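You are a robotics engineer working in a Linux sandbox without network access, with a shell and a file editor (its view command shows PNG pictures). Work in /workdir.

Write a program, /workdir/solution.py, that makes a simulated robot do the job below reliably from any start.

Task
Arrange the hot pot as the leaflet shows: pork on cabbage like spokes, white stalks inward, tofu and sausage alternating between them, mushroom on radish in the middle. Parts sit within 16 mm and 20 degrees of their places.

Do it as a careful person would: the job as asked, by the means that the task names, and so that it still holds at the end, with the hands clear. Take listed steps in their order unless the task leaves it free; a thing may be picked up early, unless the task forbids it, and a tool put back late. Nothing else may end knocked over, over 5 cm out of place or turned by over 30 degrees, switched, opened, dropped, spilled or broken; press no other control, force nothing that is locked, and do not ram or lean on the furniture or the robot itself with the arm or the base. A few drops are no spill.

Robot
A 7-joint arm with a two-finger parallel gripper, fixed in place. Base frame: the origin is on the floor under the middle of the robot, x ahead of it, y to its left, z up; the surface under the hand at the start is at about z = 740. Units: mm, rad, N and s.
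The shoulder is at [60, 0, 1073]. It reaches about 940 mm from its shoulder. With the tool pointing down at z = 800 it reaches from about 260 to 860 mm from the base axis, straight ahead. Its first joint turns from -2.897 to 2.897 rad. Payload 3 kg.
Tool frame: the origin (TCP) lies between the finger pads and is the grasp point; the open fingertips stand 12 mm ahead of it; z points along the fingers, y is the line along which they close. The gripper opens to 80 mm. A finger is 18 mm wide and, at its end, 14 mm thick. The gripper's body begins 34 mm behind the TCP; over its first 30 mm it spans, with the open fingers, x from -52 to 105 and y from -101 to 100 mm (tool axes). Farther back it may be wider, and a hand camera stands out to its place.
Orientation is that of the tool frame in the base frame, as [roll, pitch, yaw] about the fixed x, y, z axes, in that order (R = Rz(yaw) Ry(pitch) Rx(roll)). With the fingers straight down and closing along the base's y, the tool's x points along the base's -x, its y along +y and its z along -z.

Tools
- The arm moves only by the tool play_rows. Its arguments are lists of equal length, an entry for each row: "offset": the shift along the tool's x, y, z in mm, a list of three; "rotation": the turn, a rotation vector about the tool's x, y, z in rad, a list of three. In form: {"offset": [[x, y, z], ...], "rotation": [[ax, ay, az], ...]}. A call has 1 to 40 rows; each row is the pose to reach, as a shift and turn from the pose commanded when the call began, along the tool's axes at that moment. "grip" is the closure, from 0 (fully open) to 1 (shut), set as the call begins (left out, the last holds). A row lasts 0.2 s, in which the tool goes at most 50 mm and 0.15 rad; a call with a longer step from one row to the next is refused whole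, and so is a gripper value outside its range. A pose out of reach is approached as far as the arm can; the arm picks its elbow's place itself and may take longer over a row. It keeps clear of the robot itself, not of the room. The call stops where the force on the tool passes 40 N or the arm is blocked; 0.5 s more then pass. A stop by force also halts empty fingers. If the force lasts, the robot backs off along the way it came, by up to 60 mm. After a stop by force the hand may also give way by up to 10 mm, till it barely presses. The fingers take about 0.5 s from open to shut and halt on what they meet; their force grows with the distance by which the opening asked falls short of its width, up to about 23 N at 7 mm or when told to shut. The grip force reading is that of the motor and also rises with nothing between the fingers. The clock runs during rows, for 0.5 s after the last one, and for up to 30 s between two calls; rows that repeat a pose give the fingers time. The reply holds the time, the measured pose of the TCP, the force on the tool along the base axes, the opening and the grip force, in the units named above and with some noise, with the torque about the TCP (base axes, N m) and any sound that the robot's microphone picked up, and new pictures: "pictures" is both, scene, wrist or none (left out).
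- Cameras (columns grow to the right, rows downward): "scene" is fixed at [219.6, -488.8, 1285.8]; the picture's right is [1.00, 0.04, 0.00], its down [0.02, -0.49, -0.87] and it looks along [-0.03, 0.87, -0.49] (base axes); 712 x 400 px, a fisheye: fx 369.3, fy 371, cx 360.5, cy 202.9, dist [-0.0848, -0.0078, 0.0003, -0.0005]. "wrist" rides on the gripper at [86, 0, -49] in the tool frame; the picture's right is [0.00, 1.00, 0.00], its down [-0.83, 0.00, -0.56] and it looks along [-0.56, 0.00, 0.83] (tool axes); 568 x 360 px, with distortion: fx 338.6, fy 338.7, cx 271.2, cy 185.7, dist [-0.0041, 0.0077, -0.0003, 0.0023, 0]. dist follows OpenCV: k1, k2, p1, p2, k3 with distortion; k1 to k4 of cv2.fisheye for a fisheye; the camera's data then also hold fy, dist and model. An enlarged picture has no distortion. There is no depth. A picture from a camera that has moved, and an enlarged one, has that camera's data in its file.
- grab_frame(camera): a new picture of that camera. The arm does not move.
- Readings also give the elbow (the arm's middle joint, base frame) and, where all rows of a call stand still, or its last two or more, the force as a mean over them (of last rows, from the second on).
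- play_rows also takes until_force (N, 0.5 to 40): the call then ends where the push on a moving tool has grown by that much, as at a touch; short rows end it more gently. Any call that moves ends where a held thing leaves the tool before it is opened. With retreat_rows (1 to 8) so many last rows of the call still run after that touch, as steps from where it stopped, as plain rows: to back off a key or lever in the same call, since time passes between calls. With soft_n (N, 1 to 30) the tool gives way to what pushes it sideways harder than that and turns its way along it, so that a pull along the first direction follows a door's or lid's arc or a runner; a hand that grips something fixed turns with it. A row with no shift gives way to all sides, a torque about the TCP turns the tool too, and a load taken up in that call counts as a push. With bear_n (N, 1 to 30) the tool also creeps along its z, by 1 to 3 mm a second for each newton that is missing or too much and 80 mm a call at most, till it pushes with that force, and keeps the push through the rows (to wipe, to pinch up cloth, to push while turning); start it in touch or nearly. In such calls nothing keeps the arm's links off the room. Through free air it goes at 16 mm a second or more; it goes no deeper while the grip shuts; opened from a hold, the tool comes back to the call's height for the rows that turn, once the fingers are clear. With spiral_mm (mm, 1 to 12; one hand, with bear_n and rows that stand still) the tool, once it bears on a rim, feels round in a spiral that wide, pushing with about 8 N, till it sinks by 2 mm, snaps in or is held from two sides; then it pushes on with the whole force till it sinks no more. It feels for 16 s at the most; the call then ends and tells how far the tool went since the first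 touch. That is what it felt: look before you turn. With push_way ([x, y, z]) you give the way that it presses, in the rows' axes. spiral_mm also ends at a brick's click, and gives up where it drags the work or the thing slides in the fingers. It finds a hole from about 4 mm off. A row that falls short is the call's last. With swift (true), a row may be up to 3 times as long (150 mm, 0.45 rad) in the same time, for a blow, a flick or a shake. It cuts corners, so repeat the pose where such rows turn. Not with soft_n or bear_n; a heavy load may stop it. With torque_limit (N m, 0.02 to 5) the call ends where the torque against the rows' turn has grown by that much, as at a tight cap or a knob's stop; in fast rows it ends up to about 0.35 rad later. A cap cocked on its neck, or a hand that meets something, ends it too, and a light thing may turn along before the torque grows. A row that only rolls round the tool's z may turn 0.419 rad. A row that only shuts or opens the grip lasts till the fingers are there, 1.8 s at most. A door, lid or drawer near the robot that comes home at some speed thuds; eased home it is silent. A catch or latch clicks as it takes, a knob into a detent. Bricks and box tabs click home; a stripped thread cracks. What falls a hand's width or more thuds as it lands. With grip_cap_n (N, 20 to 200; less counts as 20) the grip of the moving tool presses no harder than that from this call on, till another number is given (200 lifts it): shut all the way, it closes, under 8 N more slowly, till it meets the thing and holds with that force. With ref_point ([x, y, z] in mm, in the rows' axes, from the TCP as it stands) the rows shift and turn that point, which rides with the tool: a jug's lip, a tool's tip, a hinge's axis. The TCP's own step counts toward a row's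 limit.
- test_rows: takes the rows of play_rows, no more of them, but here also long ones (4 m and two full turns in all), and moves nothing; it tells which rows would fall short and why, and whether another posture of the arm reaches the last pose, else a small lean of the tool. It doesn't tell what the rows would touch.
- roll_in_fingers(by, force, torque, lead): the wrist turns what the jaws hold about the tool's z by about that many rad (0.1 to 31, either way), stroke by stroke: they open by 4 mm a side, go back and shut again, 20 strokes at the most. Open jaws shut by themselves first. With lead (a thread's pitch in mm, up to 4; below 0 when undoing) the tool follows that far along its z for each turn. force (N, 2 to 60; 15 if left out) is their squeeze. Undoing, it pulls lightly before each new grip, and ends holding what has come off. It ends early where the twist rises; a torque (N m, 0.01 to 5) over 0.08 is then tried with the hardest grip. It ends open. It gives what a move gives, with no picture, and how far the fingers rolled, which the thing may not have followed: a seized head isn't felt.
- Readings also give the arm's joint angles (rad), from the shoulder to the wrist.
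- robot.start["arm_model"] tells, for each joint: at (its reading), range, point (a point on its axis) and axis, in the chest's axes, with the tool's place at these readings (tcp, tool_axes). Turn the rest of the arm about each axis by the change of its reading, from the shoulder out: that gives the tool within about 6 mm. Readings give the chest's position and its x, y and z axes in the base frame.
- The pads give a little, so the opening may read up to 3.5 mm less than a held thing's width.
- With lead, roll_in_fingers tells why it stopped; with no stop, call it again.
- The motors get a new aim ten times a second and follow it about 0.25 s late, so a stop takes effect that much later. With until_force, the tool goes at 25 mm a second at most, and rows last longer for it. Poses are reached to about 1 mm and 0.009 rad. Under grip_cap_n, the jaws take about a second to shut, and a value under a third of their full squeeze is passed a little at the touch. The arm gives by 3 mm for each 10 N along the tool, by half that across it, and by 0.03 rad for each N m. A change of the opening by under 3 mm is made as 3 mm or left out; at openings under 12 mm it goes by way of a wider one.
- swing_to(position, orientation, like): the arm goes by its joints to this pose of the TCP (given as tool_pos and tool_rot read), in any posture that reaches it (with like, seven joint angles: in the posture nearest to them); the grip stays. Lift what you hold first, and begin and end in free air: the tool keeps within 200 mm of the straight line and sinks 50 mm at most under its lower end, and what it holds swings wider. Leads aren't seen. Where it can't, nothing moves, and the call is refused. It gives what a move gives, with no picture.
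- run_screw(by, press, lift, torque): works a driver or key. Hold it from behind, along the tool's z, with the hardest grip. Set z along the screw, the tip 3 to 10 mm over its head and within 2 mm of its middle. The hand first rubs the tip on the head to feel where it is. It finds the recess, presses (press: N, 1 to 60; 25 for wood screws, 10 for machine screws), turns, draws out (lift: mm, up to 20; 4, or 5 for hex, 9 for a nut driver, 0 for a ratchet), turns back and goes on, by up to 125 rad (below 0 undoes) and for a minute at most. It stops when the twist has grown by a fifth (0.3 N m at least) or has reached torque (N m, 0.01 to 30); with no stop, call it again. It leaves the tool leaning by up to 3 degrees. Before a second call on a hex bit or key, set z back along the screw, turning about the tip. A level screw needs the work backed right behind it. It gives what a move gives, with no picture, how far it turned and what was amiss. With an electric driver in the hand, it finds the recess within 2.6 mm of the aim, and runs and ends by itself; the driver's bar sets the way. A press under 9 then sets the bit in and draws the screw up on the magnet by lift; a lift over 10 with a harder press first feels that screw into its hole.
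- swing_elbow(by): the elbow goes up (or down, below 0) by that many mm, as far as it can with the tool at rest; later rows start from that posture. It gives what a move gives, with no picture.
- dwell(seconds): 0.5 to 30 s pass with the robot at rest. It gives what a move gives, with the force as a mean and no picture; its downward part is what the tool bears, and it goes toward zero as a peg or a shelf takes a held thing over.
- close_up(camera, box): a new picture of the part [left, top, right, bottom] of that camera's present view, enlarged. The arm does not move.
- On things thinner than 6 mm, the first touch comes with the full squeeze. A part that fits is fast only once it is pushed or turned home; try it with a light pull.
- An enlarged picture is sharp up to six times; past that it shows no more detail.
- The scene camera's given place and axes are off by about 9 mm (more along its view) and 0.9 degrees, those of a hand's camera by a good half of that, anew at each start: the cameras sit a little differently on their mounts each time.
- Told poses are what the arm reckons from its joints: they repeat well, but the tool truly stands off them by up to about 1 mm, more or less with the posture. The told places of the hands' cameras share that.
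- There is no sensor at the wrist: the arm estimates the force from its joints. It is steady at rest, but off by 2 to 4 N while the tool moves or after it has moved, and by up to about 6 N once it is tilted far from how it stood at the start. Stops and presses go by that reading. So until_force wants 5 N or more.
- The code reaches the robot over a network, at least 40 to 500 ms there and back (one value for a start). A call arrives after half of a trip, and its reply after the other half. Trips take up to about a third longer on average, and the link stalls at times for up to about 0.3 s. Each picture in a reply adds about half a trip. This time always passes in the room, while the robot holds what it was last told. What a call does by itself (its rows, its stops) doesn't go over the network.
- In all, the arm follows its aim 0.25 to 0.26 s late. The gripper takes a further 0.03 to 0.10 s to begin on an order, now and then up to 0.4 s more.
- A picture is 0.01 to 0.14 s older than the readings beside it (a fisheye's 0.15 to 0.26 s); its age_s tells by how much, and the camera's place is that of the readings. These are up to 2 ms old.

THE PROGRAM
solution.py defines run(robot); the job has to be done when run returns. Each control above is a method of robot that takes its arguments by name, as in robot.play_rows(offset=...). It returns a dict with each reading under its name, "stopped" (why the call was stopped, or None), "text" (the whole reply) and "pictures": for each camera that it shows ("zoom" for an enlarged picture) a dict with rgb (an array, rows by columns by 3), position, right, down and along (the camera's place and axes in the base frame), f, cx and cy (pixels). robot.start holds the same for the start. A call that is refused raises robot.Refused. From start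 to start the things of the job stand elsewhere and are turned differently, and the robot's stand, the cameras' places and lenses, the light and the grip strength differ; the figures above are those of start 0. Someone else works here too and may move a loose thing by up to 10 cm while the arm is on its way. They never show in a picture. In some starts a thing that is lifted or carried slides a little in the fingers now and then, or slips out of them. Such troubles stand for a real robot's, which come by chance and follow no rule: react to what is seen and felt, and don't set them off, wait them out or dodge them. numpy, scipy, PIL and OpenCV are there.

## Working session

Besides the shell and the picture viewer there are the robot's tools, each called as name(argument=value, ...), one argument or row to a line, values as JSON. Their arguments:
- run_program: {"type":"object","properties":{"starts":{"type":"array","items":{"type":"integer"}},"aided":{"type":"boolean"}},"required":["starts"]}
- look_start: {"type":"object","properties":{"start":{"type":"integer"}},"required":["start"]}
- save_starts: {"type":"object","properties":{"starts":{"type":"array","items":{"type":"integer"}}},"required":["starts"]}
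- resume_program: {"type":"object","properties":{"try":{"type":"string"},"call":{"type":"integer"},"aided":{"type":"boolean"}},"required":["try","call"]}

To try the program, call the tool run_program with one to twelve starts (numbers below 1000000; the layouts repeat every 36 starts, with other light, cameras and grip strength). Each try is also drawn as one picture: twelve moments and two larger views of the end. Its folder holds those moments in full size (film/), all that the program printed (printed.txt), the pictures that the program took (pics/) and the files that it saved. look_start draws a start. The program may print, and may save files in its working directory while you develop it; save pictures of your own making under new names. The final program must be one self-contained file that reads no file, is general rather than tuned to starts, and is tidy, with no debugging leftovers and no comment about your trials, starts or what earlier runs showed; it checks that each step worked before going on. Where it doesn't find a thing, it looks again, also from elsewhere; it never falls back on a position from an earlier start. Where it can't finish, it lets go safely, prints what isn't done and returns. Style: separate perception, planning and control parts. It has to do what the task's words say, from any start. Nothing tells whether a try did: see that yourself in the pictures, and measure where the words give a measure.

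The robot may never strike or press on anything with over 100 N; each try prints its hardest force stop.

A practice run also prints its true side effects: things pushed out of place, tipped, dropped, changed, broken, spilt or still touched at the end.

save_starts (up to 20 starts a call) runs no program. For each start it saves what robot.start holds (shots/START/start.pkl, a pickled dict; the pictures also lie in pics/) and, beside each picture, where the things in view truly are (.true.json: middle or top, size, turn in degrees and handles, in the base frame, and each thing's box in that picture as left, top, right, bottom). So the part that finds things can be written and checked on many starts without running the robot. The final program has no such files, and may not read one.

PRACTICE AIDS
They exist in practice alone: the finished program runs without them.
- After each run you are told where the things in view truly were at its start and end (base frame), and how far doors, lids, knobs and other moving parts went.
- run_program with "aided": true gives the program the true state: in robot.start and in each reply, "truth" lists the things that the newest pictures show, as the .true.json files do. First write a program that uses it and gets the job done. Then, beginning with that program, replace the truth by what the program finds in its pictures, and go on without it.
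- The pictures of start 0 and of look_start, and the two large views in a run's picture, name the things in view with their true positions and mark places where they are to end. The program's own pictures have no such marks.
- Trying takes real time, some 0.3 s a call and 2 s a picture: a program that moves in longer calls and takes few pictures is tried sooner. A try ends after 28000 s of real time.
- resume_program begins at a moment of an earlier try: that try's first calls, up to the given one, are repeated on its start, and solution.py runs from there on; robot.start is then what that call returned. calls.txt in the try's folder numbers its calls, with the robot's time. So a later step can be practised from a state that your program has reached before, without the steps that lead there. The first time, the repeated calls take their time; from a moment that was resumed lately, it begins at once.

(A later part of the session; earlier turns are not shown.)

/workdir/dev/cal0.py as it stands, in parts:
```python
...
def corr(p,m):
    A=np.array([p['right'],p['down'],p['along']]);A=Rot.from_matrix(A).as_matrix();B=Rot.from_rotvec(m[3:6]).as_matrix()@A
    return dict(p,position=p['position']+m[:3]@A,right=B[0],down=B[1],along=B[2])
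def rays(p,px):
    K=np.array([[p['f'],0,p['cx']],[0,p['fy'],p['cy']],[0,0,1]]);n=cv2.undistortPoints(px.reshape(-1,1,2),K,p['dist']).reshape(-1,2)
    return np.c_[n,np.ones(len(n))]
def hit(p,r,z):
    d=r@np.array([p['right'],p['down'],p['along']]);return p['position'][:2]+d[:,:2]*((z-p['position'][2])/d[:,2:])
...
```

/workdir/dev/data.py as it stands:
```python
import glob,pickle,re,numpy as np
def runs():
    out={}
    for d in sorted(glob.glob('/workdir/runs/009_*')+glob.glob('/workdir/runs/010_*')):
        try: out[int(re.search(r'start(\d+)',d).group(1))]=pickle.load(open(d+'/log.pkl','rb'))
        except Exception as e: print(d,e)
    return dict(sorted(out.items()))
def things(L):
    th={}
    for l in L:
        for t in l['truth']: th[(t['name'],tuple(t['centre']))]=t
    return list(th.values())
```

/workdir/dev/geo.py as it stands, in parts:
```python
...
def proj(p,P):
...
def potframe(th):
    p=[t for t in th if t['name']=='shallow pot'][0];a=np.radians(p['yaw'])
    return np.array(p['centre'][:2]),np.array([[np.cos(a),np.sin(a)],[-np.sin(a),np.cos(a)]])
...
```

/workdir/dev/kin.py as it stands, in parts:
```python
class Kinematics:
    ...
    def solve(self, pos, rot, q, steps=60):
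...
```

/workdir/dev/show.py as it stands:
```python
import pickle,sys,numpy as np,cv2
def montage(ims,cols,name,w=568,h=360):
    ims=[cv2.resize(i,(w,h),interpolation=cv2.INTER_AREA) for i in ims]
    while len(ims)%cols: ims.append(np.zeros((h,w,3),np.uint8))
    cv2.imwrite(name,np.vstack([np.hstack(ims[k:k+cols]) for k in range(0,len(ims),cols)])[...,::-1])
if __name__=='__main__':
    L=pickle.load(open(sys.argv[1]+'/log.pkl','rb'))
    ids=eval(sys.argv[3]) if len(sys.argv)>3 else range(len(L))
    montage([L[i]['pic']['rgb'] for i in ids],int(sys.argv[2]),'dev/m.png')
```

```bash
cd /workdir && cat dev/cal0.py && cat dev/e5.py
```

```text
from geo import *;from data import *
from scipy.spatial.transform import Rotation as Rot
from scipy.optimize import least_squares
from scipy.ndimage import map_coordinates,gaussian_filter1d
np.set_printoptions(suppress=True,precision=2,linewidth=200)
def corr(p,m):
    A=np.array([p['right'],p['down'],p['along']]);A=Rot.from_matrix(A).as_matrix();B=Rot.from_rotvec(m[3:6]).as_matrix()@A
    return dict(p,position=p['position']+m[:3]@A,right=B[0],down=B[1],along=B[2])
def rays(p,px):
    K=np.array([[p['f'],0,p['cx']],[0,p['fy'],p['cy']],[0,0,1]]);n=cv2.undistortPoints(px.reshape(-1,1,2),K,p['dist']).reshape(-1,2)
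    return np.c_[n,np.ones(len(n))]
def hit(p,r,z):
    d=r@np.array([p['right'],p['down'],p['along']]);return p['position'][:2]+d[:,:2]*((z-p['position'][2])/d[:,2:])
def edges(p,c,w):
    a=np.radians(np.arange(0,360,2.));r=150+np.arange(-w,w+.1,.25)
    P=np.dstack([c[0]+np.cos(a)[:,None]*r,c[1]+np.sin(a)[:,None]*r,np.full((180,len(r)),791.)]);q=proj(p,P)
    g=p['rgb'].astype(np.float32).mean(2);v=map_coordinates(g,[q[...,1],q[...,0]],order=1,cval=np.nan)
    d=gaussian_filter1d(v,4,axis=1,order=1);ok=~np.isnan(d).any(1);d=np.nan_to_num(d);k=d.argmax(1);i=np.arange(180)
    ok&=(d[i,k]>2)&(k>0)&(k<len(r)-1)
    return rays(p,q[i,k][ok])
def calib(L,free,idx=(2,3,4,5)):
    th=things(L);c,A=potframe(th);x=np.r_[np.zeros(6),c,0,0];V=[L[i]['pic'] for i in idx]
    for w in(20,6,5):
        E=[edges(corr(p,x),x[6:8],w) for p in V]
        def res(x): return np.concatenate([np.linalg.norm(hit(corr(p,x),e,791+x[8])-x[6:8],axis=1)-150-x[9] for p,e in zip(V,E)]+[x[:3]/5,x[3:6]/.009,[x[8]*free[0],x[9]*free[1]]])
        r=least_squares(res,x,loss='soft_l1',f_scale=.5,x_scale=[1,1,1,.003,.003,.003,1,1,1,1]);x=r.x
    return x,c,np.median(np.abs(r.fun))
if __name__=='__main__':
  for s,L in runs().items():
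    x,c,e=calib(L,(.05,.05));y,c,e2=calib(L,(100,.05))
    print(s,x[:3],np.degrees(x[3:6]),x[6:8]-c,x[8:],round(e,2),'|',y[:3],np.degrees(y[3:6]),y[6:8]-c,y[9:],round(e2,2))
def run(robot):
    import sys;sys.stdout=open('out.txt','w')
    A=Arm(robot);th=robot.start['truth']
    A.log.append(dict(tag='start',pic=robot.start['pictures']['wrist'],tool_pos=A.last['tool_pos'],tool_rot=A.last['tool_rot'],truth=th))
    pot=[t for t in th if t['name']=='shallow pot'][0];c=np.array(pot['centre'][:2]);a=np.radians(pot['yaw']);U=np.array([np.cos(a),np.sin(a)]);V=np.array([-U[1],U[0]])
    s=A.state();az=np.arctan2(s[1],s[0])
    A.go([*s[:2],1120,s[3]],look([560*np.cos(az),560*np.sin(az),765],480,az,np.radians(28)));A.pic('lookout')
    az=np.arctan2(c[1],c[0]-60)
    def reset():
        A.go([*c,1050,az]);A.last=robot.swing_to(position=[*c,1050],orientation=Rot.from_matrix(ori(az)).as_euler('xyz').tolist(),like=[az,0,0,2.1,0,1,0])
    for dp,dist,lean in[(0,420,10),(-1.3,430,30),(1.5,430,30),(3.1,450,15)]:
        A.go(look([*c,770],dist,az+dp,np.radians(lean)));A.pic('pot')
    psi=a+np.pi/2
    for u,v,lean in[(350,-90,15),(350,100,30),(0,200,30),(-350,100,30),(-350,-90,15)]:
        A.go(look([*(c+u*U+v*V),755],430,psi,np.radians(lean)));A.pic('survey')
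    reset()
    T=[t for t in th if t['name'][0]!='s'];n=0;sel=[]
    for k,t in enumerate(T):
        if t['tilt']>3 or k in(3,4,5,11): sel.append(t)
    sel+=[dict(name='veg',centre=[*(c-340*U+140*V),760])]
    sel.sort(key=lambda t:np.dot(t['centre'][:2],U))
    mid=False
    for t in sel:
        p=np.array(t['centre']);pz=np.arctan2(p[1],p[0]-60);r=np.hypot(p[0]-60,p[1])
        if np.dot(p[:2]-c,U)>0 and not mid: reset();mid=True
        if r<740: vs=[(-1.3,30),(0,20),(1.3,30)]
        else: vs=[(-.6,45),(0,52),(.6,45)] if r<800 else [(-.3,55),(0,60),(.3,55)]
        for dp,lean in vs:
            A.go(look(p,290 if t['name']=='veg' else 230 if r<740 else 280,pz+dp,np.radians(lean)));A.pic('near');A.log[-1]['thing']=t
    reset();A.pic('scene',cam='scene')
    A.save()
```

```bash
cd /workdir && python3 dev/show.py runs/010_start19 3 "[0,1,2,3,4,5,6,7,8,9,10,11]" && python3 - <<'E'
import sys;sys.path.insert(0,'dev')
from data import *
R=runs()
L=R[19]
for i,l in enumerate(L): print(i,l['tag'],l.get('thing',{}).get('name'),np.round(l['tool_pos']))
for t in things(L): print(t)
print({k:v for k,v in L[2]['pic'].items() if k!='rgb'})
E
```

```text
0 start None [453. 238. 993.]
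1 lookout None [ 367.  193. 1131.]
2 pot None [ 458.  338. 1103.]
3 pot None [ 359.  422. 1087.]
4 pot None [ 548.  241. 1087.]
5 pot None [ 509.  379. 1131.]
6 survey None [ 6.080e+02 -1.000e+00  1.096e+03]
7 survey None [ 684.   70. 1071.]
8 survey None [ 517.  392. 1072.]
9 survey None [ 205.  581. 1073.]
10 survey None [ 131.  510. 1096.]
11 near cabbage stack [ 12. 489. 902.]
12 near cabbage stack [ 44. 491. 907.]
13 near cabbage stack [ 75. 492. 904.]
14 near veg [247. 630. 933.]
15 near veg [290. 570. 919.]
16 near veg [364. 583. 933.]
17 near cabbage stack [109. 480. 903.]
18 near cabbage stack [140. 475. 906.]
19 near cabbage stack [170. 469. 905.]
20 near pork slice [581.   8. 903.]
21 near pork slice [583. -23. 906.]
22 near pork slice [580. -54. 902.]
23 near blood sausage slice [725. 219. 896.]
24 near blood sausage slice [718. 177. 885.]
25 near blood sausage slice [746. 143. 895.]
26 near blood sausage slice [732. 222. 922.]
27 near blood sausage slice [709. 156. 908.]
28 near blood sausage slice [760. 107. 922.]
29 near tofu cube [740. 102. 926.]
30 near tofu cube [707.  40. 912.]
31 near tofu cube [748. -16. 926.]
32 scene None [ 468.  348. 1050.]
{'name': 'shallow pot', 'centre': [469.0, 348.0, 765.0], 'size': [365.0, 300.0, 51.0], 'yaw': -47.0, 'tilt': 0, 'foot_top_z': [740.0, 791.0]}
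{'name': 'cabbage stack', 'centre': [43.0, 499.0, 760.0], 'size': [78.0, 42.0, 16.0], 'yaw': -151.0, 'tilt': 18, 'foot_top_z': [739.0, 781.0]}
{'name': 'pork slice', 'centre': [519.0, 44.0, 758.0], 'size': [62.0, 33.0, 12.0], 'yaw': -118.0, 'tilt': 0, 'foot_top_z': [752.0, 764.0]}
{'name': 'tofu cube', 'centre': [648.0, 216.0, 764.0], 'size': [32.0, 32.0, 24.0], 'yaw': 43.0, 'tilt': 0, 'foot_top_z': [752.0, 776.0]}
{'name': 'cabbage stack', 'centre': [141.0, 483.0, 760.0], 'size': [78.0, 42.0, 16.0], 'yaw': 42.0, 'tilt': 0, 'foot_top_z': [752.0, 768.0]}
{'name': 'pork slice', 'centre': [590.0, -23.0, 758.0], 'size': [62.0, 33.0, 12.0], 'yaw': 122.0, 'tilt': 0, 'foot_top_z': [752.0, 764.0]}
{'name': 'tofu cube', 'centre': [830.0, 48.0, 760.0], 'size': [32.0, 32.0, 24.0], 'yaw': -101.0, 'tilt': 22, 'foot_top_z': [740.0, 779.0]}
{'name': 'cabbage stack', 'centre': [195.0, 432.0, 760.0], 'size': [78.0, 42.0, 16.0], 'yaw': 43.0, 'tilt': 0, 'foot_top_z': [752.0, 768.0]}
{'name': 'pork slice', 'centre': [651.0, -92.0, 758.0], 'size': [62.0, 33.0, 12.0], 'yaw': 112.0, 'tilt': 0, 'foot_top_z': [752.0, 764.0]}
{'name': 'tofu cube', 'centre': [774.0, 73.0, 764.0], 'size': [32.0, 32.0, 24.0], 'yaw': -47.0, 'tilt': 0, 'foot_top_z': [752.0, 776.0]}
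{'name': 'cabbage stack', 'centre': [141.0, 614.0, 760.0], 'size': [78.0, 42.0, 16.0], 'yaw': 151.0, 'tilt': 0, 'foot_top_z': [752.0, 768.0]}
{'name': 'pork slice', 'centre': [628.0, 115.0, 758.0], 'size': [62.0, 33.0, 12.0], 'yaw': -155.0, 'tilt': 0, 'foot_top_z': [752.0, 764.0]}
{'name': 'blood sausage slice', 'centre': [857.0, 214.0, 750.0], 'size': [33.0, 33.0, 20.0], 'yaw': 147.0, 'tilt': 0, 'foot_top_z': [740.0, 760.0]}
{'name': 'cabbage stack', 'centre': [217.0, 562.0, 760.0], 'size': [78.0, 42.0, 16.0], 'yaw': 46.0, 'tilt': 0, 'foot_top_z': [752.0, 768.0]}
{'name': 'pork slice', 'centre': [682.0, -11.0, 758.0], 'size': [62.0, 33.0, 12.0], 'yaw': -92.0, 'tilt': 0, 'foot_top_z': [752.0, 764.0]}
{'name': 'blood sausage slice', 'centre': [829.0, 185.0, 756.0], 'size': [33.0, 33.0, 20.0], 'yaw': -41.0, 'tilt': 90, 'foot_top_z': [737.0, 776.0]}
{'position': array([ 414.6,  301.2, 1182.7]), 'right': array([-0.6437,  0.7653, -0.0016]), 'down': array([0.7536, 0.6343, 0.173 ]), 'along': array([ 0.1334,  0.1102, -0.9849]), 'f': 338.6, 'cx': 271.2, 'cy': 185.7, 'fy': 338.7, 'dist': array([-0.0041,  0.0077, -0.0003,  0.0023,  0.    ]), 'model': 'radial', 'age_s': 0.093}
```

View /workdir/dev/m.png

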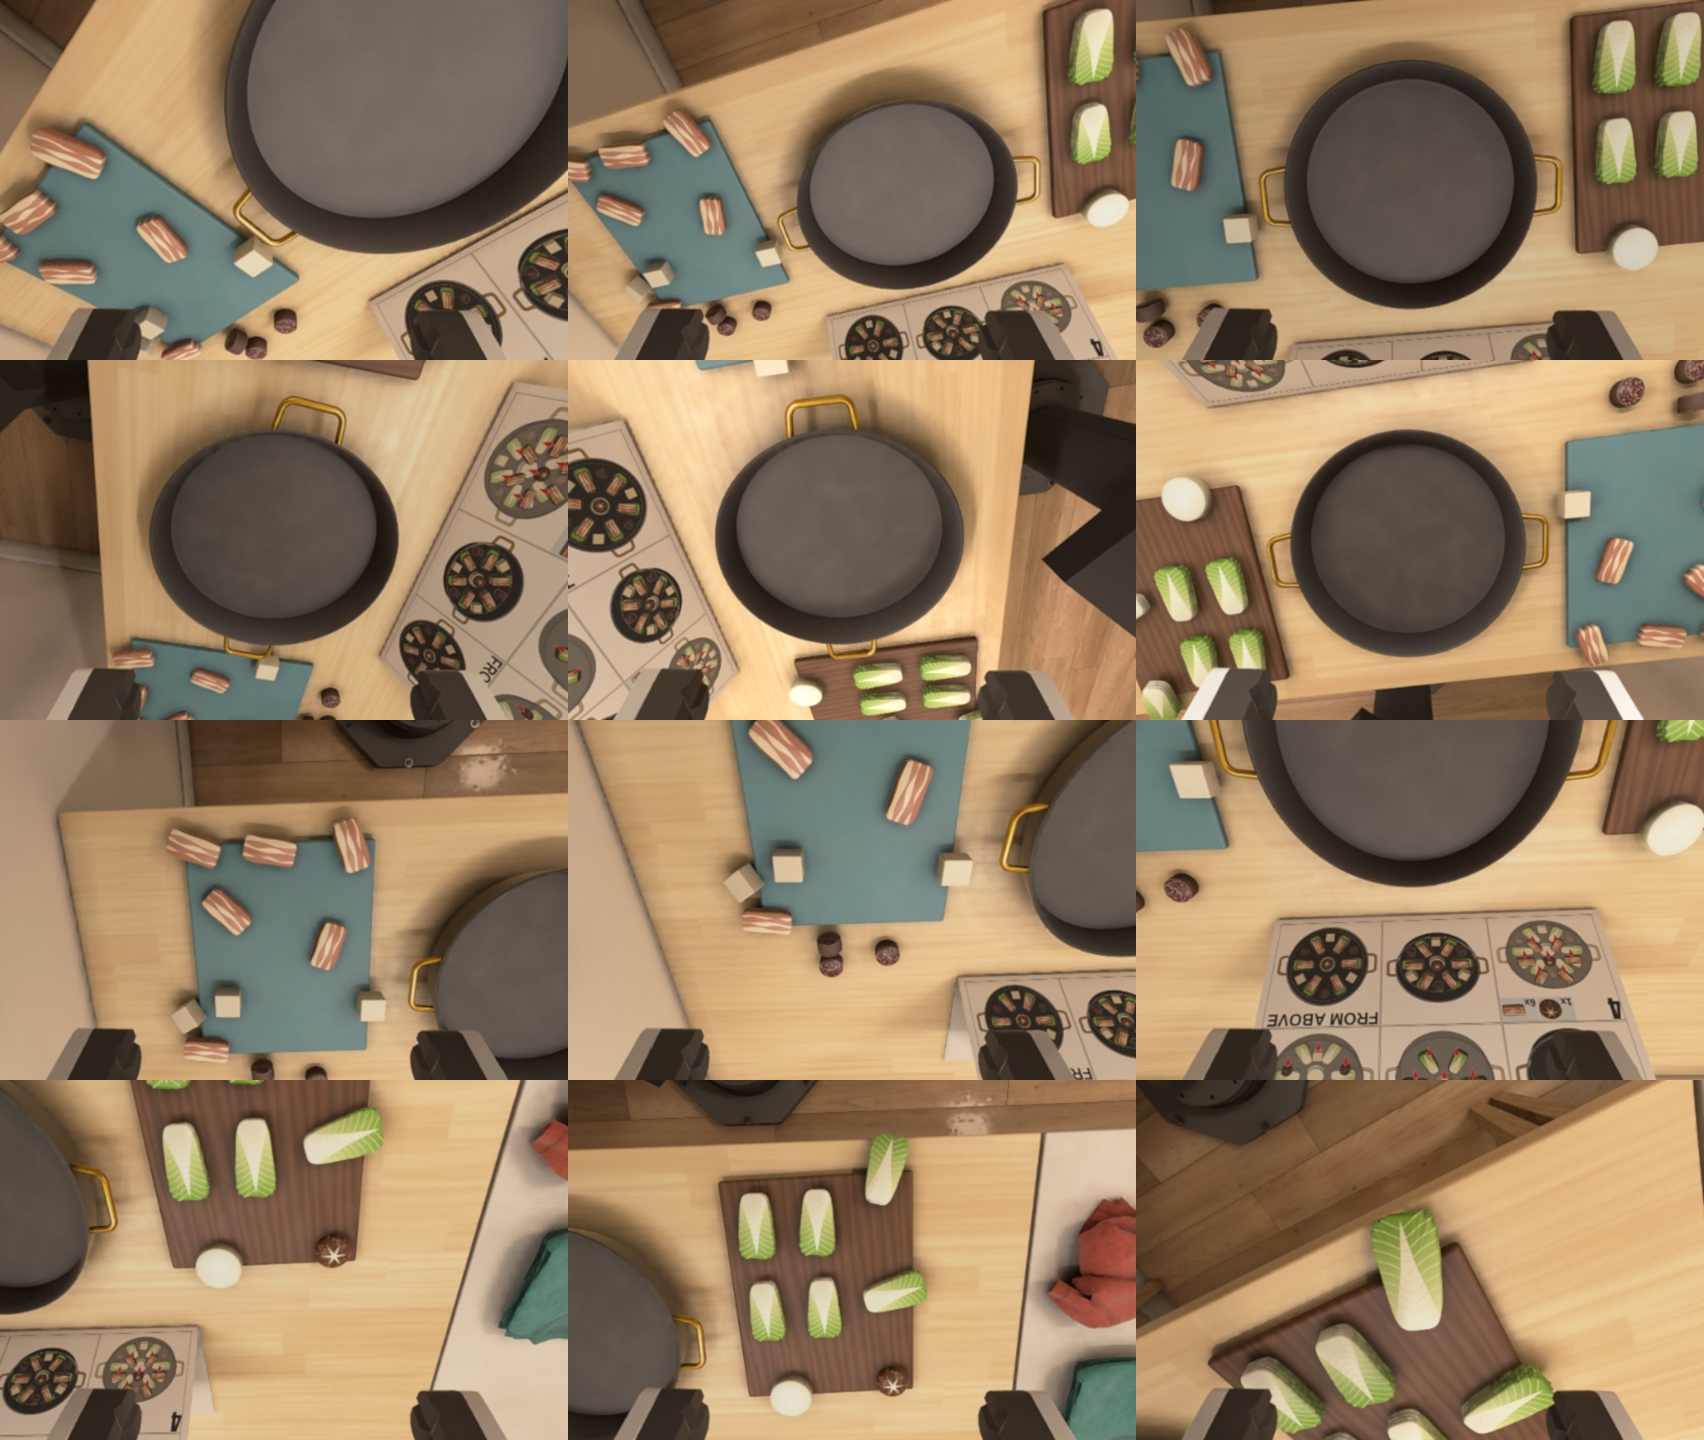

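```bash
cd /workdir && cat > dev/cal1.py <<'E'
from geo import *;from data import *
from scipy.spatial.transform import Rotation as Rot
from scipy.ndimage import map_coordinates,gaussian_filter1d
np.set_printoptions(suppress=True,precision=2,linewidth=200)
from cal0 import corr,rays,hit
def edges(p,c,w,R,Z,gam=1):
    a=np.radians(np.arange(0,360,2.));r=R+np.arange(-w-4,w+4.1,.25)
    P=np.dstack([c[0]+np.cos(a)[:,None]*r,c[1]+np.sin(a)[:,None]*r,np.full((180,len(r)),Z)]);q=proj(p,P)
    g=(p['rgb'].astype(np.float32).mean(2)/255)**gam*255;v=map_coordinates(g,[q[...,1],q[...,0]],order=1,cval=np.nan)
    d=gaussian_filter1d(v,4,axis=1,order=1);ok=~np.isnan(d).any(1);d=np.nan_to_num(d);k=d[:,16:-16].argmax(1)+16;i=np.arange(180)
    ok&=(d[i,k]>2)&(k>16)&(k<len(r)-17)
    if not ok.any(): return np.zeros((0,3))
    return rays(p,q[i,k][ok])
def calib(L,R,Z,sR=.3,sZ=.01,idx=(2,3,4,5),gam=1):
    th=things(L);c,A=potframe(th);x=np.r_[np.zeros(6),c,0,0];V=[L[i]['pic'] for i in idx]
    sig=np.array([4,4,4,.007,.007,.007,1e3,1e3,sZ,sR]);x0=x.copy()
    for w,s in((16,4),(6,1),(4,.5),(3,.4)):
        E=[edges(corr(p,x),x[6:8],w,R+x[9],Z+x[8],gam) for p in V]
        def res(x): return np.concatenate([np.linalg.norm(hit(corr(p,x),e,Z+x[8])-x[6:8],axis=1)-R-x[9] for p,e in zip(V,E)])
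        for it in range(5):
            r=res(x);h=np.array([.1,.1,.1,1e-4,1e-4,1e-4,.1,.1,.1,.1]);J=np.stack([(res(x+h*e)-r)/(h@e) for e in np.eye(10)],1)
            W=1/(1+(r/s)**2)/4**2
            H=J.T@(J*W[:,None])+np.diag(sig**-2.);x=x-np.linalg.solve(H,J.T@(W*r)+(x-x0)/sig**2)
    return x,c,np.median(np.abs(r)),[len(e) for e in E],np.sqrt(np.diag(np.linalg.inv(H)))
if __name__=='__main__':
  X=[]
  for s,L in runs().items():
    x,c,e,n,sd=calib(L,151,790,3,.01)
    print(s,x[:3],np.degrees(x[3:6]),x[6:8]-c,x[8:],round(e,2),n);X.append(np.r_[x[:3],np.degrees(x[3:6]),x[6:8]-c,x[8:]])
  print(np.mean(X,0),np.std(X,0),sd)
E
python3 dev/cal1.py
```

```text
1 [-2.34  0.41 -2.13] [ 0.04  0.13 -0.02] [-1.4  -0.24] [-0.   -2.82] 0.22 [171, 146, 148, 177]
2 [ 0.79  0.53 -1.76] [-0.    0.01  0.05] [-1.15  1.41] [-0.   -2.22] 0.24 [179, 172, 148, 177]
3 [ 0.85  2.35 -1.63] [ 0.25 -0.02 -0.  ] [-1.23 -1.73] [-0.   -1.94] 0.24 [177, 176, 150, 178]
5 [-0.6   4.15 -2.09] [0.35 0.08 0.07] [-0.78 -2.26] [-0.   -2.48] 0.25 [176, 157, 150, 180]
6 [ 2.73  2.9  -2.31] [ 0.29 -0.23 -0.04] [-1.31 -0.58] [-0.   -2.91] 0.25 [177, 177, 154, 177]
7 [-3.87  1.18 -2.4 ] [ 0.16  0.32 -0.03] [-1.37  1.75] [-0.   -3.37] 0.24 [176, 163, 147, 180]
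12 [-0.43 -2.24  0.26] [-0.03  0.08  0.02] [ 0.48 -0.66] [-0.    0.14] 0.26 [178, 158, 147, 177]
13 [-2.64  2.02 -0.06] [0.22 0.2  0.01] [0.68 1.2 ] [-0.    0.35] 0.24 [179, 164, 151, 174]
14 [-1.93  1.38 -3.2 ] [0.23 0.14 0.01] [-0.95 -0.57] [-0.  -4.4] 0.23 [174, 149, 148, 177]
15 [ 2.16  3.06 -1.18] [ 0.29 -0.08  0.03] [-1.56  0.57] [-0.   -1.56] 0.22 [173, 150, 139, 180]
16 [ 0.22  2.34 -2.69] [ 0.08 -0.08 -0.06] [-0.37  0.23] [-0.   -3.67] 0.25 [174, 172, 154, 178]
17 [ 1.27 -0.06  0.36] [ 0.06 -0.13 -0.03] [-0.54  0.76] [-0.   -0.21] 0.25 [162, 159, 145, 177]
18 [-0.47 -1.91  0.67] [-0.03 -0.02 -0.03] [-0.42  0.97] [-0.    0.89] 0.25 [175, 147, 150, 176]
19 [-0.71 -2.65 -1.18] [-0.11  0.08  0.03] [0.54 0.69] [-0.   -1.46] 0.27 [178, 151, 149, 177]
20 [0.77 8.43 1.02] [ 0.7  -0.02  0.  ] [ 0.78 -0.68] [-0.    1.92] 0.25 [175, 165, 152, 180]
21 [ 0.38 -0.75 -0.35] [0.01 0.02 0.06] [0.07 1.19] [-0.    0.07] 0.26 [169, 153, 152, 173]
[-0.24  1.32 -1.17  0.16  0.03  0.   -0.53  0.13 -0.   -1.48] [1.72 2.66 1.28 0.19 0.13 0.04 0.79 1.11 0.   1.76] [2.26 2.16 3.53 0.   0.   0.01 0.29 0.28 0.01 1.3 ]
```

```bash
cd /workdir && cat > dev/f1.py <<'E'
from data import *;import cv2
R=runs();rows=[]
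for s in(1,5,14,20):
    L=R[s];m=np.median(np.stack([l['pic']['rgb'] for l in L[:-1]]),0).astype(np.uint8)
    rows.append(np.hstack([cv2.resize(m[290:,a:a+200],None,fx=4,fy=4,interpolation=cv2.INTER_CUBIC) for a in(20,350)]))
for s,L in R.items(): p=L[2]['pic'];print(s,p['f'],p['fy'],p['cx'],p['cy'],p['dist'],p['rgb'].shape)
cv2.imwrite('dev/m.png',np.vstack(rows)[...,::-1])
E
python3 dev/f1.py
```

```text
1 338.6 338.7 271.2 185.7 [-0.0041  0.0077 -0.0003  0.0023  0.    ] (360, 568, 3)
2 338.6 338.7 271.2 185.7 [-0.0041  0.0077 -0.0003  0.0023  0.    ] (360, 568, 3)
3 338.6 338.7 271.2 185.7 [-0.0041  0.0077 -0.0003  0.0023  0.    ] (360, 568, 3)
5 338.6 338.7 271.2 185.7 [-0.0041  0.0077 -0.0003  0.0023  0.    ] (360, 568, 3)
6 338.6 338.7 271.2 185.7 [-0.0041  0.0077 -0.0003  0.0023  0.    ] (360, 568, 3)
7 338.6 338.7 271.2 185.7 [-0.0041  0.0077 -0.0003  0.0023  0.    ] (360, 568, 3)
12 338.6 338.7 271.2 185.7 [-0.0041  0.0077 -0.0003  0.0023  0.    ] (360, 568, 3)
13 338.6 338.7 271.2 185.7 [-0.0041  0.0077 -0.0003  0.0023  0.    ] (360, 568, 3)
14 338.6 338.7 271.2 185.7 [-0.0041  0.0077 -0.0003  0.0023  0.    ] (360, 568, 3)
15 338.6 338.7 271.2 185.7 [-0.0041  0.0077 -0.0003  0.0023  0.    ] (360, 568, 3)
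16 338.6 338.7 271.2 185.7 [-0.0041  0.0077 -0.0003  0.0023  0.    ] (360, 568, 3)
17 338.6 338.7 271.2 185.7 [-0.0041  0.0077 -0.0003  0.0023  0.    ] (360, 568, 3)
18 338.6 338.7 271.2 185.7 [-0.0041  0.0077 -0.0003  0.0023  0.    ] (360, 568, 3)
19 338.6 338.7 271.2 185.7 [-0.0041  0.0077 -0.0003  0.0023  0.    ] (360, 568, 3)
20 338.6 338.7 271.2 185.7 [-0.0041  0.0077 -0.0003  0.0023  0.    ] (360, 568, 3)
21 338.6 338.7 271.2 185.7 [-0.0041  0.0077 -0.0003  0.0023  0.    ] (360, 568, 3)
```

View /workdir/dev/m.png

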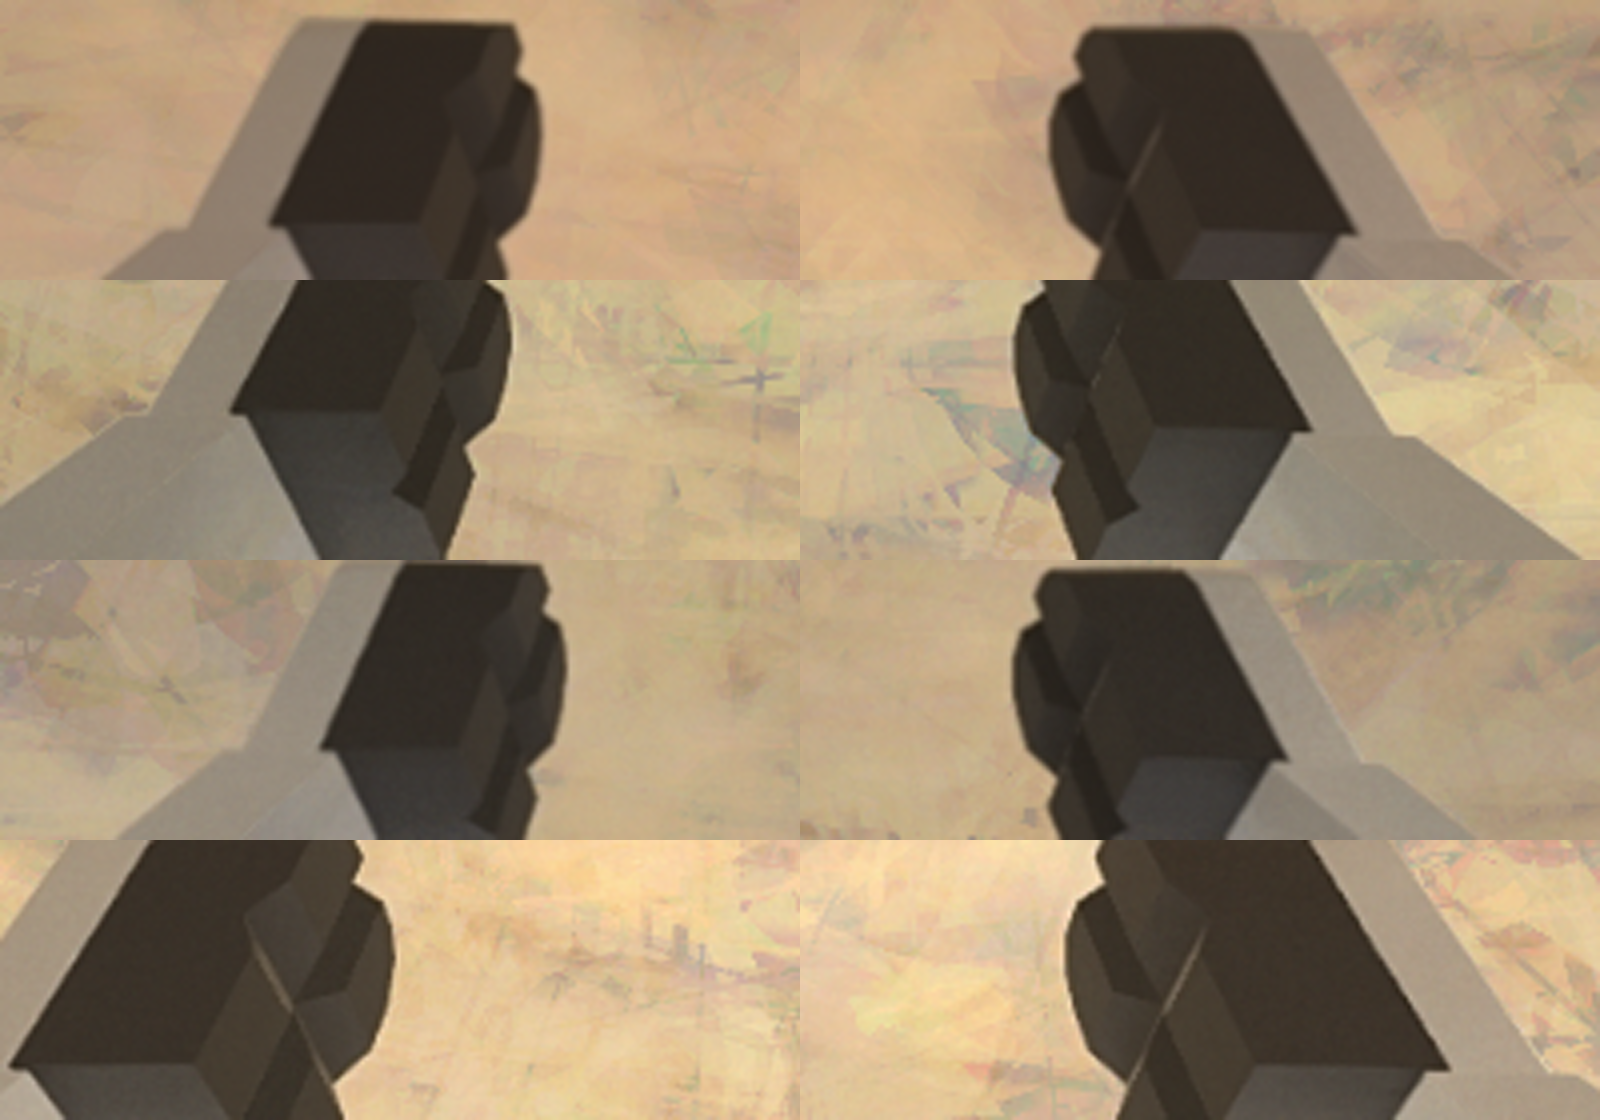

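```bash
cd /workdir && cat > dev/cal2.py <<'E'
from geo import *;from data import *
from scipy.spatial.transform import Rotation as Rot
from scipy import ndimage
np.set_printoptions(suppress=True,precision=2,linewidth=200)
from cal0 import corr,rays,hit
from cal1 import edges
def fingers(pics):
    g=np.percentile(np.stack([p['rgb'].mean(2) for p in pics]),75,axis=0);h,w=g.shape
    g=cv2.resize(g[h*2//3:],None,fx=4,fy=4,interpolation=cv2.INTER_LINEAR);lo=np.percentile(g,2);hi=np.median(g)
    lab,n=ndimage.label(g<.55*lo+.45*hi);out=[]
    for side in(0,1):
        half=lab[-8:,side*2*w:(side+1)*2*w];k=np.bincount(half.ravel())[1:].argmax()+1;y,x=np.nonzero(lab==k)
        xi=x.max()+.5 if side==0 else x.min()-.5;yi=y[np.abs(x-xi)<2].mean();top=y.min()
        xs=x[y==top+6];xt=xs.mean();yt=y[np.abs(x-xt)<10].min()-.5
        out+=[[xi,yi],[xt,yt]]
    return (np.array(out)+.5)/4-.5+[0,h*2//3]
A0=np.array([[0,1,0],[-.8275,0,-.5616],[-.5616,0,.8275]])
def fres(l,F,x,K):
    p=corr(l['pic'],x);R=Rot.from_euler('xyz',l['tool_rot']).as_matrix();t=np.array(l['tool_pos'])
    P=np.array([[K[0],-K[1],K[2]],[K[3],-47,K[4]],[K[0],K[1],K[2]],[K[3],47,K[4]]])
    q=proj(p,P@R.T+t);return np.array([q[0,0]-F[0,0],q[1,1]-F[1,1],q[2,0]-F[2,0],q[3,1]-F[3,1]])
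def calib(L,R,Z,K,sR=.3,sZ=.01,idx=(2,3,4,5),gam=1):
    th=things(L);c,A=potframe(th);x=np.r_[np.zeros(6),c,0,0];V=[L[i]['pic'] for i in idx];F=fingers([l['pic'] for l in L[1:11]])
    sig=np.array([6,6,8,.009,.009,.009,1e3,1e3,sZ,sR]);x0=x.copy()
    for w,s in((16,4),(6,1),(4,.5),(3,.4)):
        E=[edges(corr(p,x),x[6:8],w,R+x[9],Z+x[8],gam) for p in V]
        def res(x): return np.concatenate([np.linalg.norm(hit(corr(p,x),e,Z+x[8])-x[6:8],axis=1)-R-x[9] for p,e in zip(V,E)]+[fres(L[2],F,x,K)])
        for it in range(5):
            r=res(x);h=np.array([.1,.1,.1,1e-4,1e-4,1e-4,.1,.1,.1,.1]);J=np.stack([(res(x+h*e)-r)/(h@e) for e in np.eye(10)],1)
            W=1/(1+(r/s)**2)/4**2;W[-4:]=1
            H=J.T@(J*W[:,None])+np.diag(sig**-2.);x=x-np.linalg.solve(H,J.T@(W*r)+(x-x0)/sig**2)
    return x,c,np.median(np.abs(r)),r[-4:],F
if __name__=='__main__':
  X=[]
  for s,L in runs().items():
    x,c,e,n,F=calib(L,150,791,[-7,40,10,9,12],3,.01)
    print(s,x[:3],np.degrees(x[3:6]),x[6:8]-c,x[8:],round(e,2),n,F[[0,1,2,3],[0,1,0,1]]);X.append(np.r_[x[:3],np.degrees(x[3:6]),x[6:8]-c,x[8:],n])
  print(np.mean(X,0),np.std(X,0))
E
python3 dev/cal2.py
```

```text
1 [-4.51 -1.64 -4.14] [ 0.31 -0.14  0.2 ] [-1.34 -0.26] [-0.   -1.43] 0.25 [-0.08  0.15 -0.01 -0.23] [154.5  294.75 412.   296.5 ]
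2 [-1.63 -0.88 -4.74] [ 0.19 -0.29  0.54] [-1.13  1.4 ] [-0.   -0.51] 0.24 [-0.11  0.36 -0.03 -0.42] [138.75 286.75 397.5  290.5 ]
3 [ 3.61 -0.05 -1.03] [0.57 0.32 0.02] [-1.23 -1.7 ] [-0.  -1.4] 0.25 [ 0.04 -0.08  0.06 -0.01] [136.25 288.5  399.   289.  ]
5 [-1.03  3.14 -4.56] [0.51 0.01 0.42] [-0.71 -2.26] [-0.   -0.99] 0.26 [-0.04  0.22  0.   -0.27] [147.25 275.25 403.25 278.5 ]
6 [ 2.26  3.01 -5.78] [ 0.3 -0.3  0.2] [-1.32 -0.57] [-0.   -1.07] 0.27 [-0.03  0.2  -0.02 -0.2 ] [136.75 278.25 390.5  279.5 ]
7 [-5.73 -2.45 -6.56] [ 0.63  0.11 -0.13] [-1.43  1.77] [-0.   -1.15] 0.24 [-0.11 -0.12  0.05 -0.03] [162.5  289.25 412.75 288.75]
12 [ 1.98 -6.14  6.99] [0.48 0.38 0.18] [ 0.46 -0.54] [-0.  -1.5] 0.26 [ 0.04  0.02  0.04 -0.14] [128.   322.25 414.25 323.75]
13 [-6.44 -1.    5.45] [ 0.63 -0.28  0.24] [0.7  1.12] [-0.   -0.91] 0.26 [-0.08  0.15 -0.07 -0.25] [144.25 298.25 426.75 300.75]
14 [-2.68 -4.2  -9.97] [0.92 0.05 0.12] [-1.04 -0.53] [-0.   -1.21] 0.24 [-0.15  0.    0.12 -0.21] [161.   290.   402.75 291.75]
15 [ 3.26  0.49 -0.3 ] [0.64 0.05 0.43] [-1.58  0.66] [-0.   -1.14] 0.24 [-0.02  0.24  0.03 -0.35] [129.25 286.75 394.5  290.  ]Traceback (most recent call last):
  File "/workdir/dev/cal2.py", line 36, in <module>
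    x,c,e,n,F=calib(L,150,791,[-7,40,10,9,12],3,.01)
              ~~~~~^^^^^^^^^^^^^^^^^^^^^^^^^^^^^^^^^
  File "/workdir/dev/cal2.py", line 23, in calib
    th=things(L);c,A=potframe(th);x=np.r_[np.zeros(6),c,0,0];V=[L[i]['pic'] for i in idx];F=fingers([l['pic'] for l in L[1:11]])
                                                                                            ~~~~~~~^^^^^^^^^^^^^^^^^^^^^^^^^^^^^
  File "/workdir/dev/cal2.py", line 12, in fingers
    half=lab[-8:,side*2*w:(side+1)*2*w];k=np.bincount(half.ravel())[1:].argmax()+1;y,x=np.nonzero(lab==k)
                                          ~~~~~~~~~~~~~~~~~~~~~~~~~~~~~~~~~~~~^^
ValueError: attempt to get argmax of an empty sequence
```

```bash
cd /workdir && cat > dev/f1.py <<'E'
from data import *;import cv2
R=runs();rows=[]
for s in R:
    L=R[s];m=np.percentile(np.stack([l['pic']['rgb'] for l in L[1:11]]),75,axis=0).astype(np.uint8)
    rows.append(cv2.putText(m[240:].copy(),str(s),(260,60),0,1,(255,0,0),2))
cv2.imwrite('dev/m.png',np.hstack([np.vstack(rows[:8]),np.vstack(rows[8:])])[...,::-1])
E
python3 dev/f1.py
```

```text
(no output)
```

View /workdir/dev/m.png

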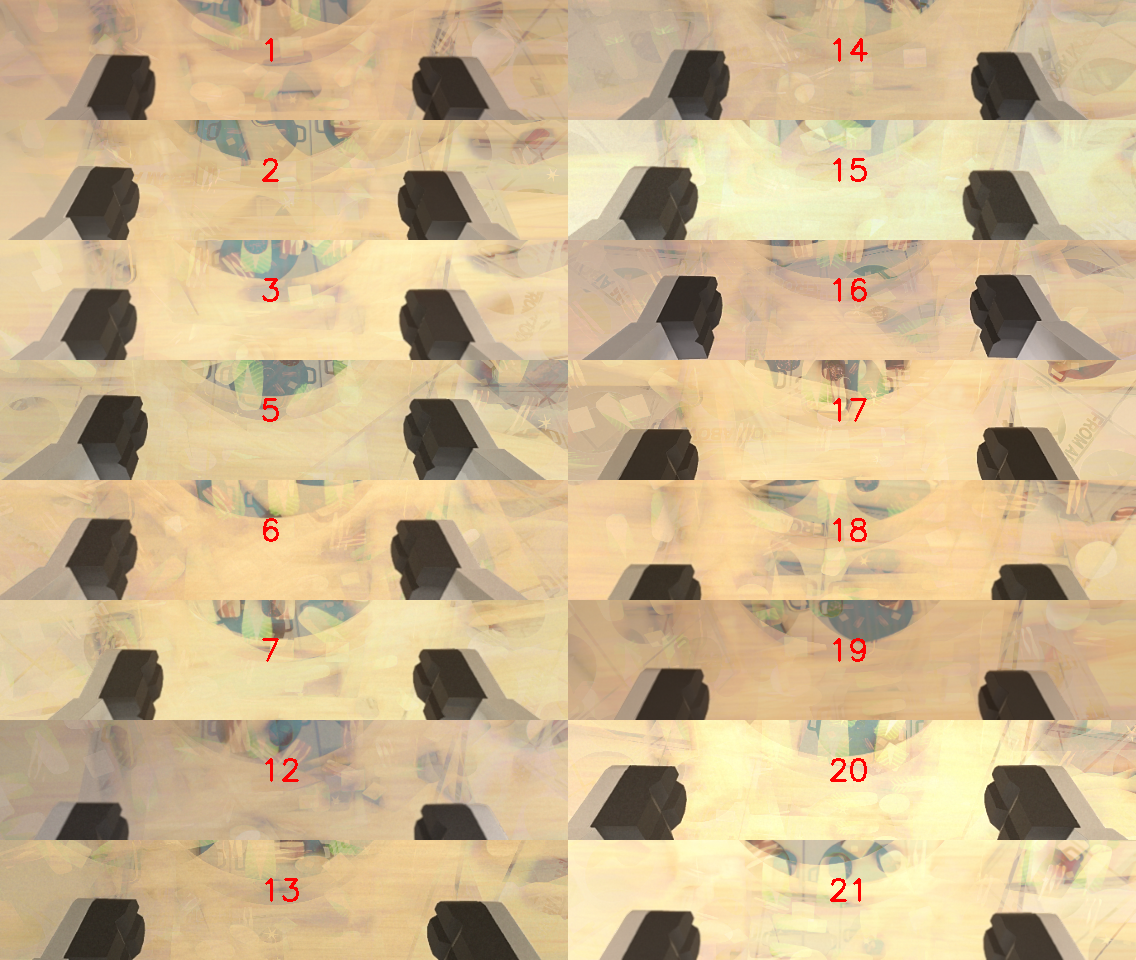

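```bash
cd /workdir && python3 - <<'E'
s=open('dev/cal2.py').read()
s=s.replace("half=lab[-8:,side","half=lab[:,side").replace("calib(L,150,791,[-7,40,10,9,12],3,.01)","calib(L,148.9,791,eval(sys.argv[1]),float(sys.argv[2]),.01)").replace("from geo","import sys\nfrom geo")
s=s.replace("    print(s,x[:3]","    len(sys.argv)>3 and print(s,x[:3]")
open('dev/cal2.py','w').write(s)
E
python3 dev/cal2.py "[-7,40,10,9,12]" 3; python3 dev/cal2.py "[-7,40,10,7,10]" 3;python3 dev/cal2.py "[-7,40,10,8,10]" 3 v
```

```text
[-1.09 -1.46 -0.19  0.53 -0.07  0.09 -0.53  0.13 -0.   -0.05 -0.06  0.02  0.02 -0.12] [3.08 3.54 6.23 0.23 0.25 0.32 0.8  1.09 0.   0.24 0.06 0.22 0.05 0.21]
[-1.09  2.13 -0.57  0.1  -0.07  0.09 -0.48  0.12 -0.    0.01 -0.02  0.08 -0.02 -0.06] [3.08 3.53 6.22 0.23 0.25 0.32 0.8  1.09 0.   0.24 0.06 0.22 0.04 0.21]
1 [-4.5   1.19 -4.43] [-0.02 -0.14  0.19] [-1.37 -0.21] [-0.  -0.3] 0.25 [-0.05  0.2  -0.04 -0.18] [154.5  294.75 412.   296.5 ]
2 [-1.6   1.93 -5.01] [-0.14 -0.29  0.54] [-1.07  1.43] [-0.    0.61] 0.24 [-0.09  0.4  -0.05 -0.35] [138.75 286.75 397.5  290.5 ]
3 [ 3.6   2.76 -1.31] [0.23 0.32 0.02] [-1.23 -1.71] [-0.   -0.26] 0.28 [ 0.06 -0.03  0.04  0.03] [136.25 288.5  399.   289.  ]
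5 [-1.    5.92 -4.82] [0.17 0.02 0.41] [-0.65 -2.27] [-0.    0.16] 0.29 [-0.03  0.26 -0.01 -0.21] [147.25 275.25 403.25 278.5 ]
6 [ 2.27  5.77 -6.02] [-0.01 -0.3   0.19] [-1.33 -0.55] [-0.    0.07] 0.29 [-0.01  0.25 -0.03 -0.16] [136.75 278.25 390.5  279.5 ]
7 [-5.75  0.38 -6.87] [ 0.29  0.11 -0.13] [-1.38  1.73] [-0.   -0.04] 0.24 [-0.08 -0.06  0.03  0.03] [162.5  289.25 412.75 288.75]
12 [ 1.98 -3.26  6.66] [0.13 0.38 0.18] [ 0.52 -0.54] [-0.   -0.38] 0.27 [ 0.07  0.07  0.01 -0.1 ] [128.   322.25 414.25 323.75]
13 [-6.42  1.8   5.16] [ 0.29 -0.28  0.24] [0.72 1.12] [-0.    0.25] 0.29 [-0.06  0.19 -0.09 -0.21] [144.25 298.25 426.75 300.75]
14 [ -2.68  -1.34 -10.31] [0.57 0.05 0.12] [-1.01 -0.54] [-0.   -0.09] 0.23 [-0.12  0.06  0.1  -0.15] [161.   290.   402.75 291.75]
15 [ 3.28  3.29 -0.59] [0.3  0.05 0.43] [-1.52  0.64] [-0.   -0.02] 0.23 [ 0.01  0.28  0.01 -0.29] [129.25 286.75 394.5  290.  ]
16 [-2.23  4.03 -8.2 ] [-0.09 -0.37 -0.23] [-0.37  0.17] [-0.   -0.06] 0.25 [-0.08 -0.07 -0.02  0.12] [153.75 275.5  401.75 274.5 ]
17 [-0.13  0.53  3.81] [ 0.05 -0.27 -0.85] [-0.51  0.63] [-0.    0.27] 0.26 [-0.01 -0.56 -0.02  0.57] [129.75 308.75 408.5  302.75]
18 [-4.33 -4.09  8.13] [ 0.28 -0.5  -0.06] [-0.32  0.83] [-0.   -0.05] 0.28 [-0.05  0.01 -0.08 -0.07] [132.5  324.   423.25 323.75]
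19 [-0.88 -3.11 -0.16] [-0.02  0.05  0.14] [0.6  0.71] [-0.   -0.12] 0.43 [ 0.    0.07 -0.02 -0.07] [140.5  308.25 410.   310.  ]
20 [ 2.49  8.28 10.86] [ 0.75  0.2  -0.11] [ 0.8  -0.66] [-0.    0.01] 0.29 [ 0.08 -0.12 -0.02  0.09] [118.25 285.5  416.   284.75]
21 [-1.45 -2.53  5.19] [ 0.29 -0.2   0.28] [0.16 1.23] [-0.   -0.19] 0.29 [-0.03  0.14 -0.06 -0.19] [131.5  310.5  415.25 312.5 ]
[-1.08  1.35 -0.49  0.19 -0.07  0.09 -0.5   0.13 -0.   -0.01 -0.02  0.07 -0.01 -0.07] [3.08 3.5  6.22 0.23 0.25 0.32 0.8  1.09 0.   0.24 0.06 0.22 0.05 0.21]
```

```bash
cd /workdir && cat > dev/f2.py <<'E'
from data import *;import cv2;from geo import *;from show import montage
R=runs();ims=[]
for s in(15,20,12,16,21,3):
    L=R[s];a=[l for l in L if l.get('thing',{}).get('name','').startswith('tofu')];v=[l for l in L if l.get('thing',{}).get('name','')=='veg']
    ims+=[a[1]['pic']['rgb'],a[-1]['pic']['rgb'],v[1]['pic']['rgb']]
montage(ims,3,'dev/m.png',500,317)
E
python3 dev/f2.py
```

```text
(no output)
```

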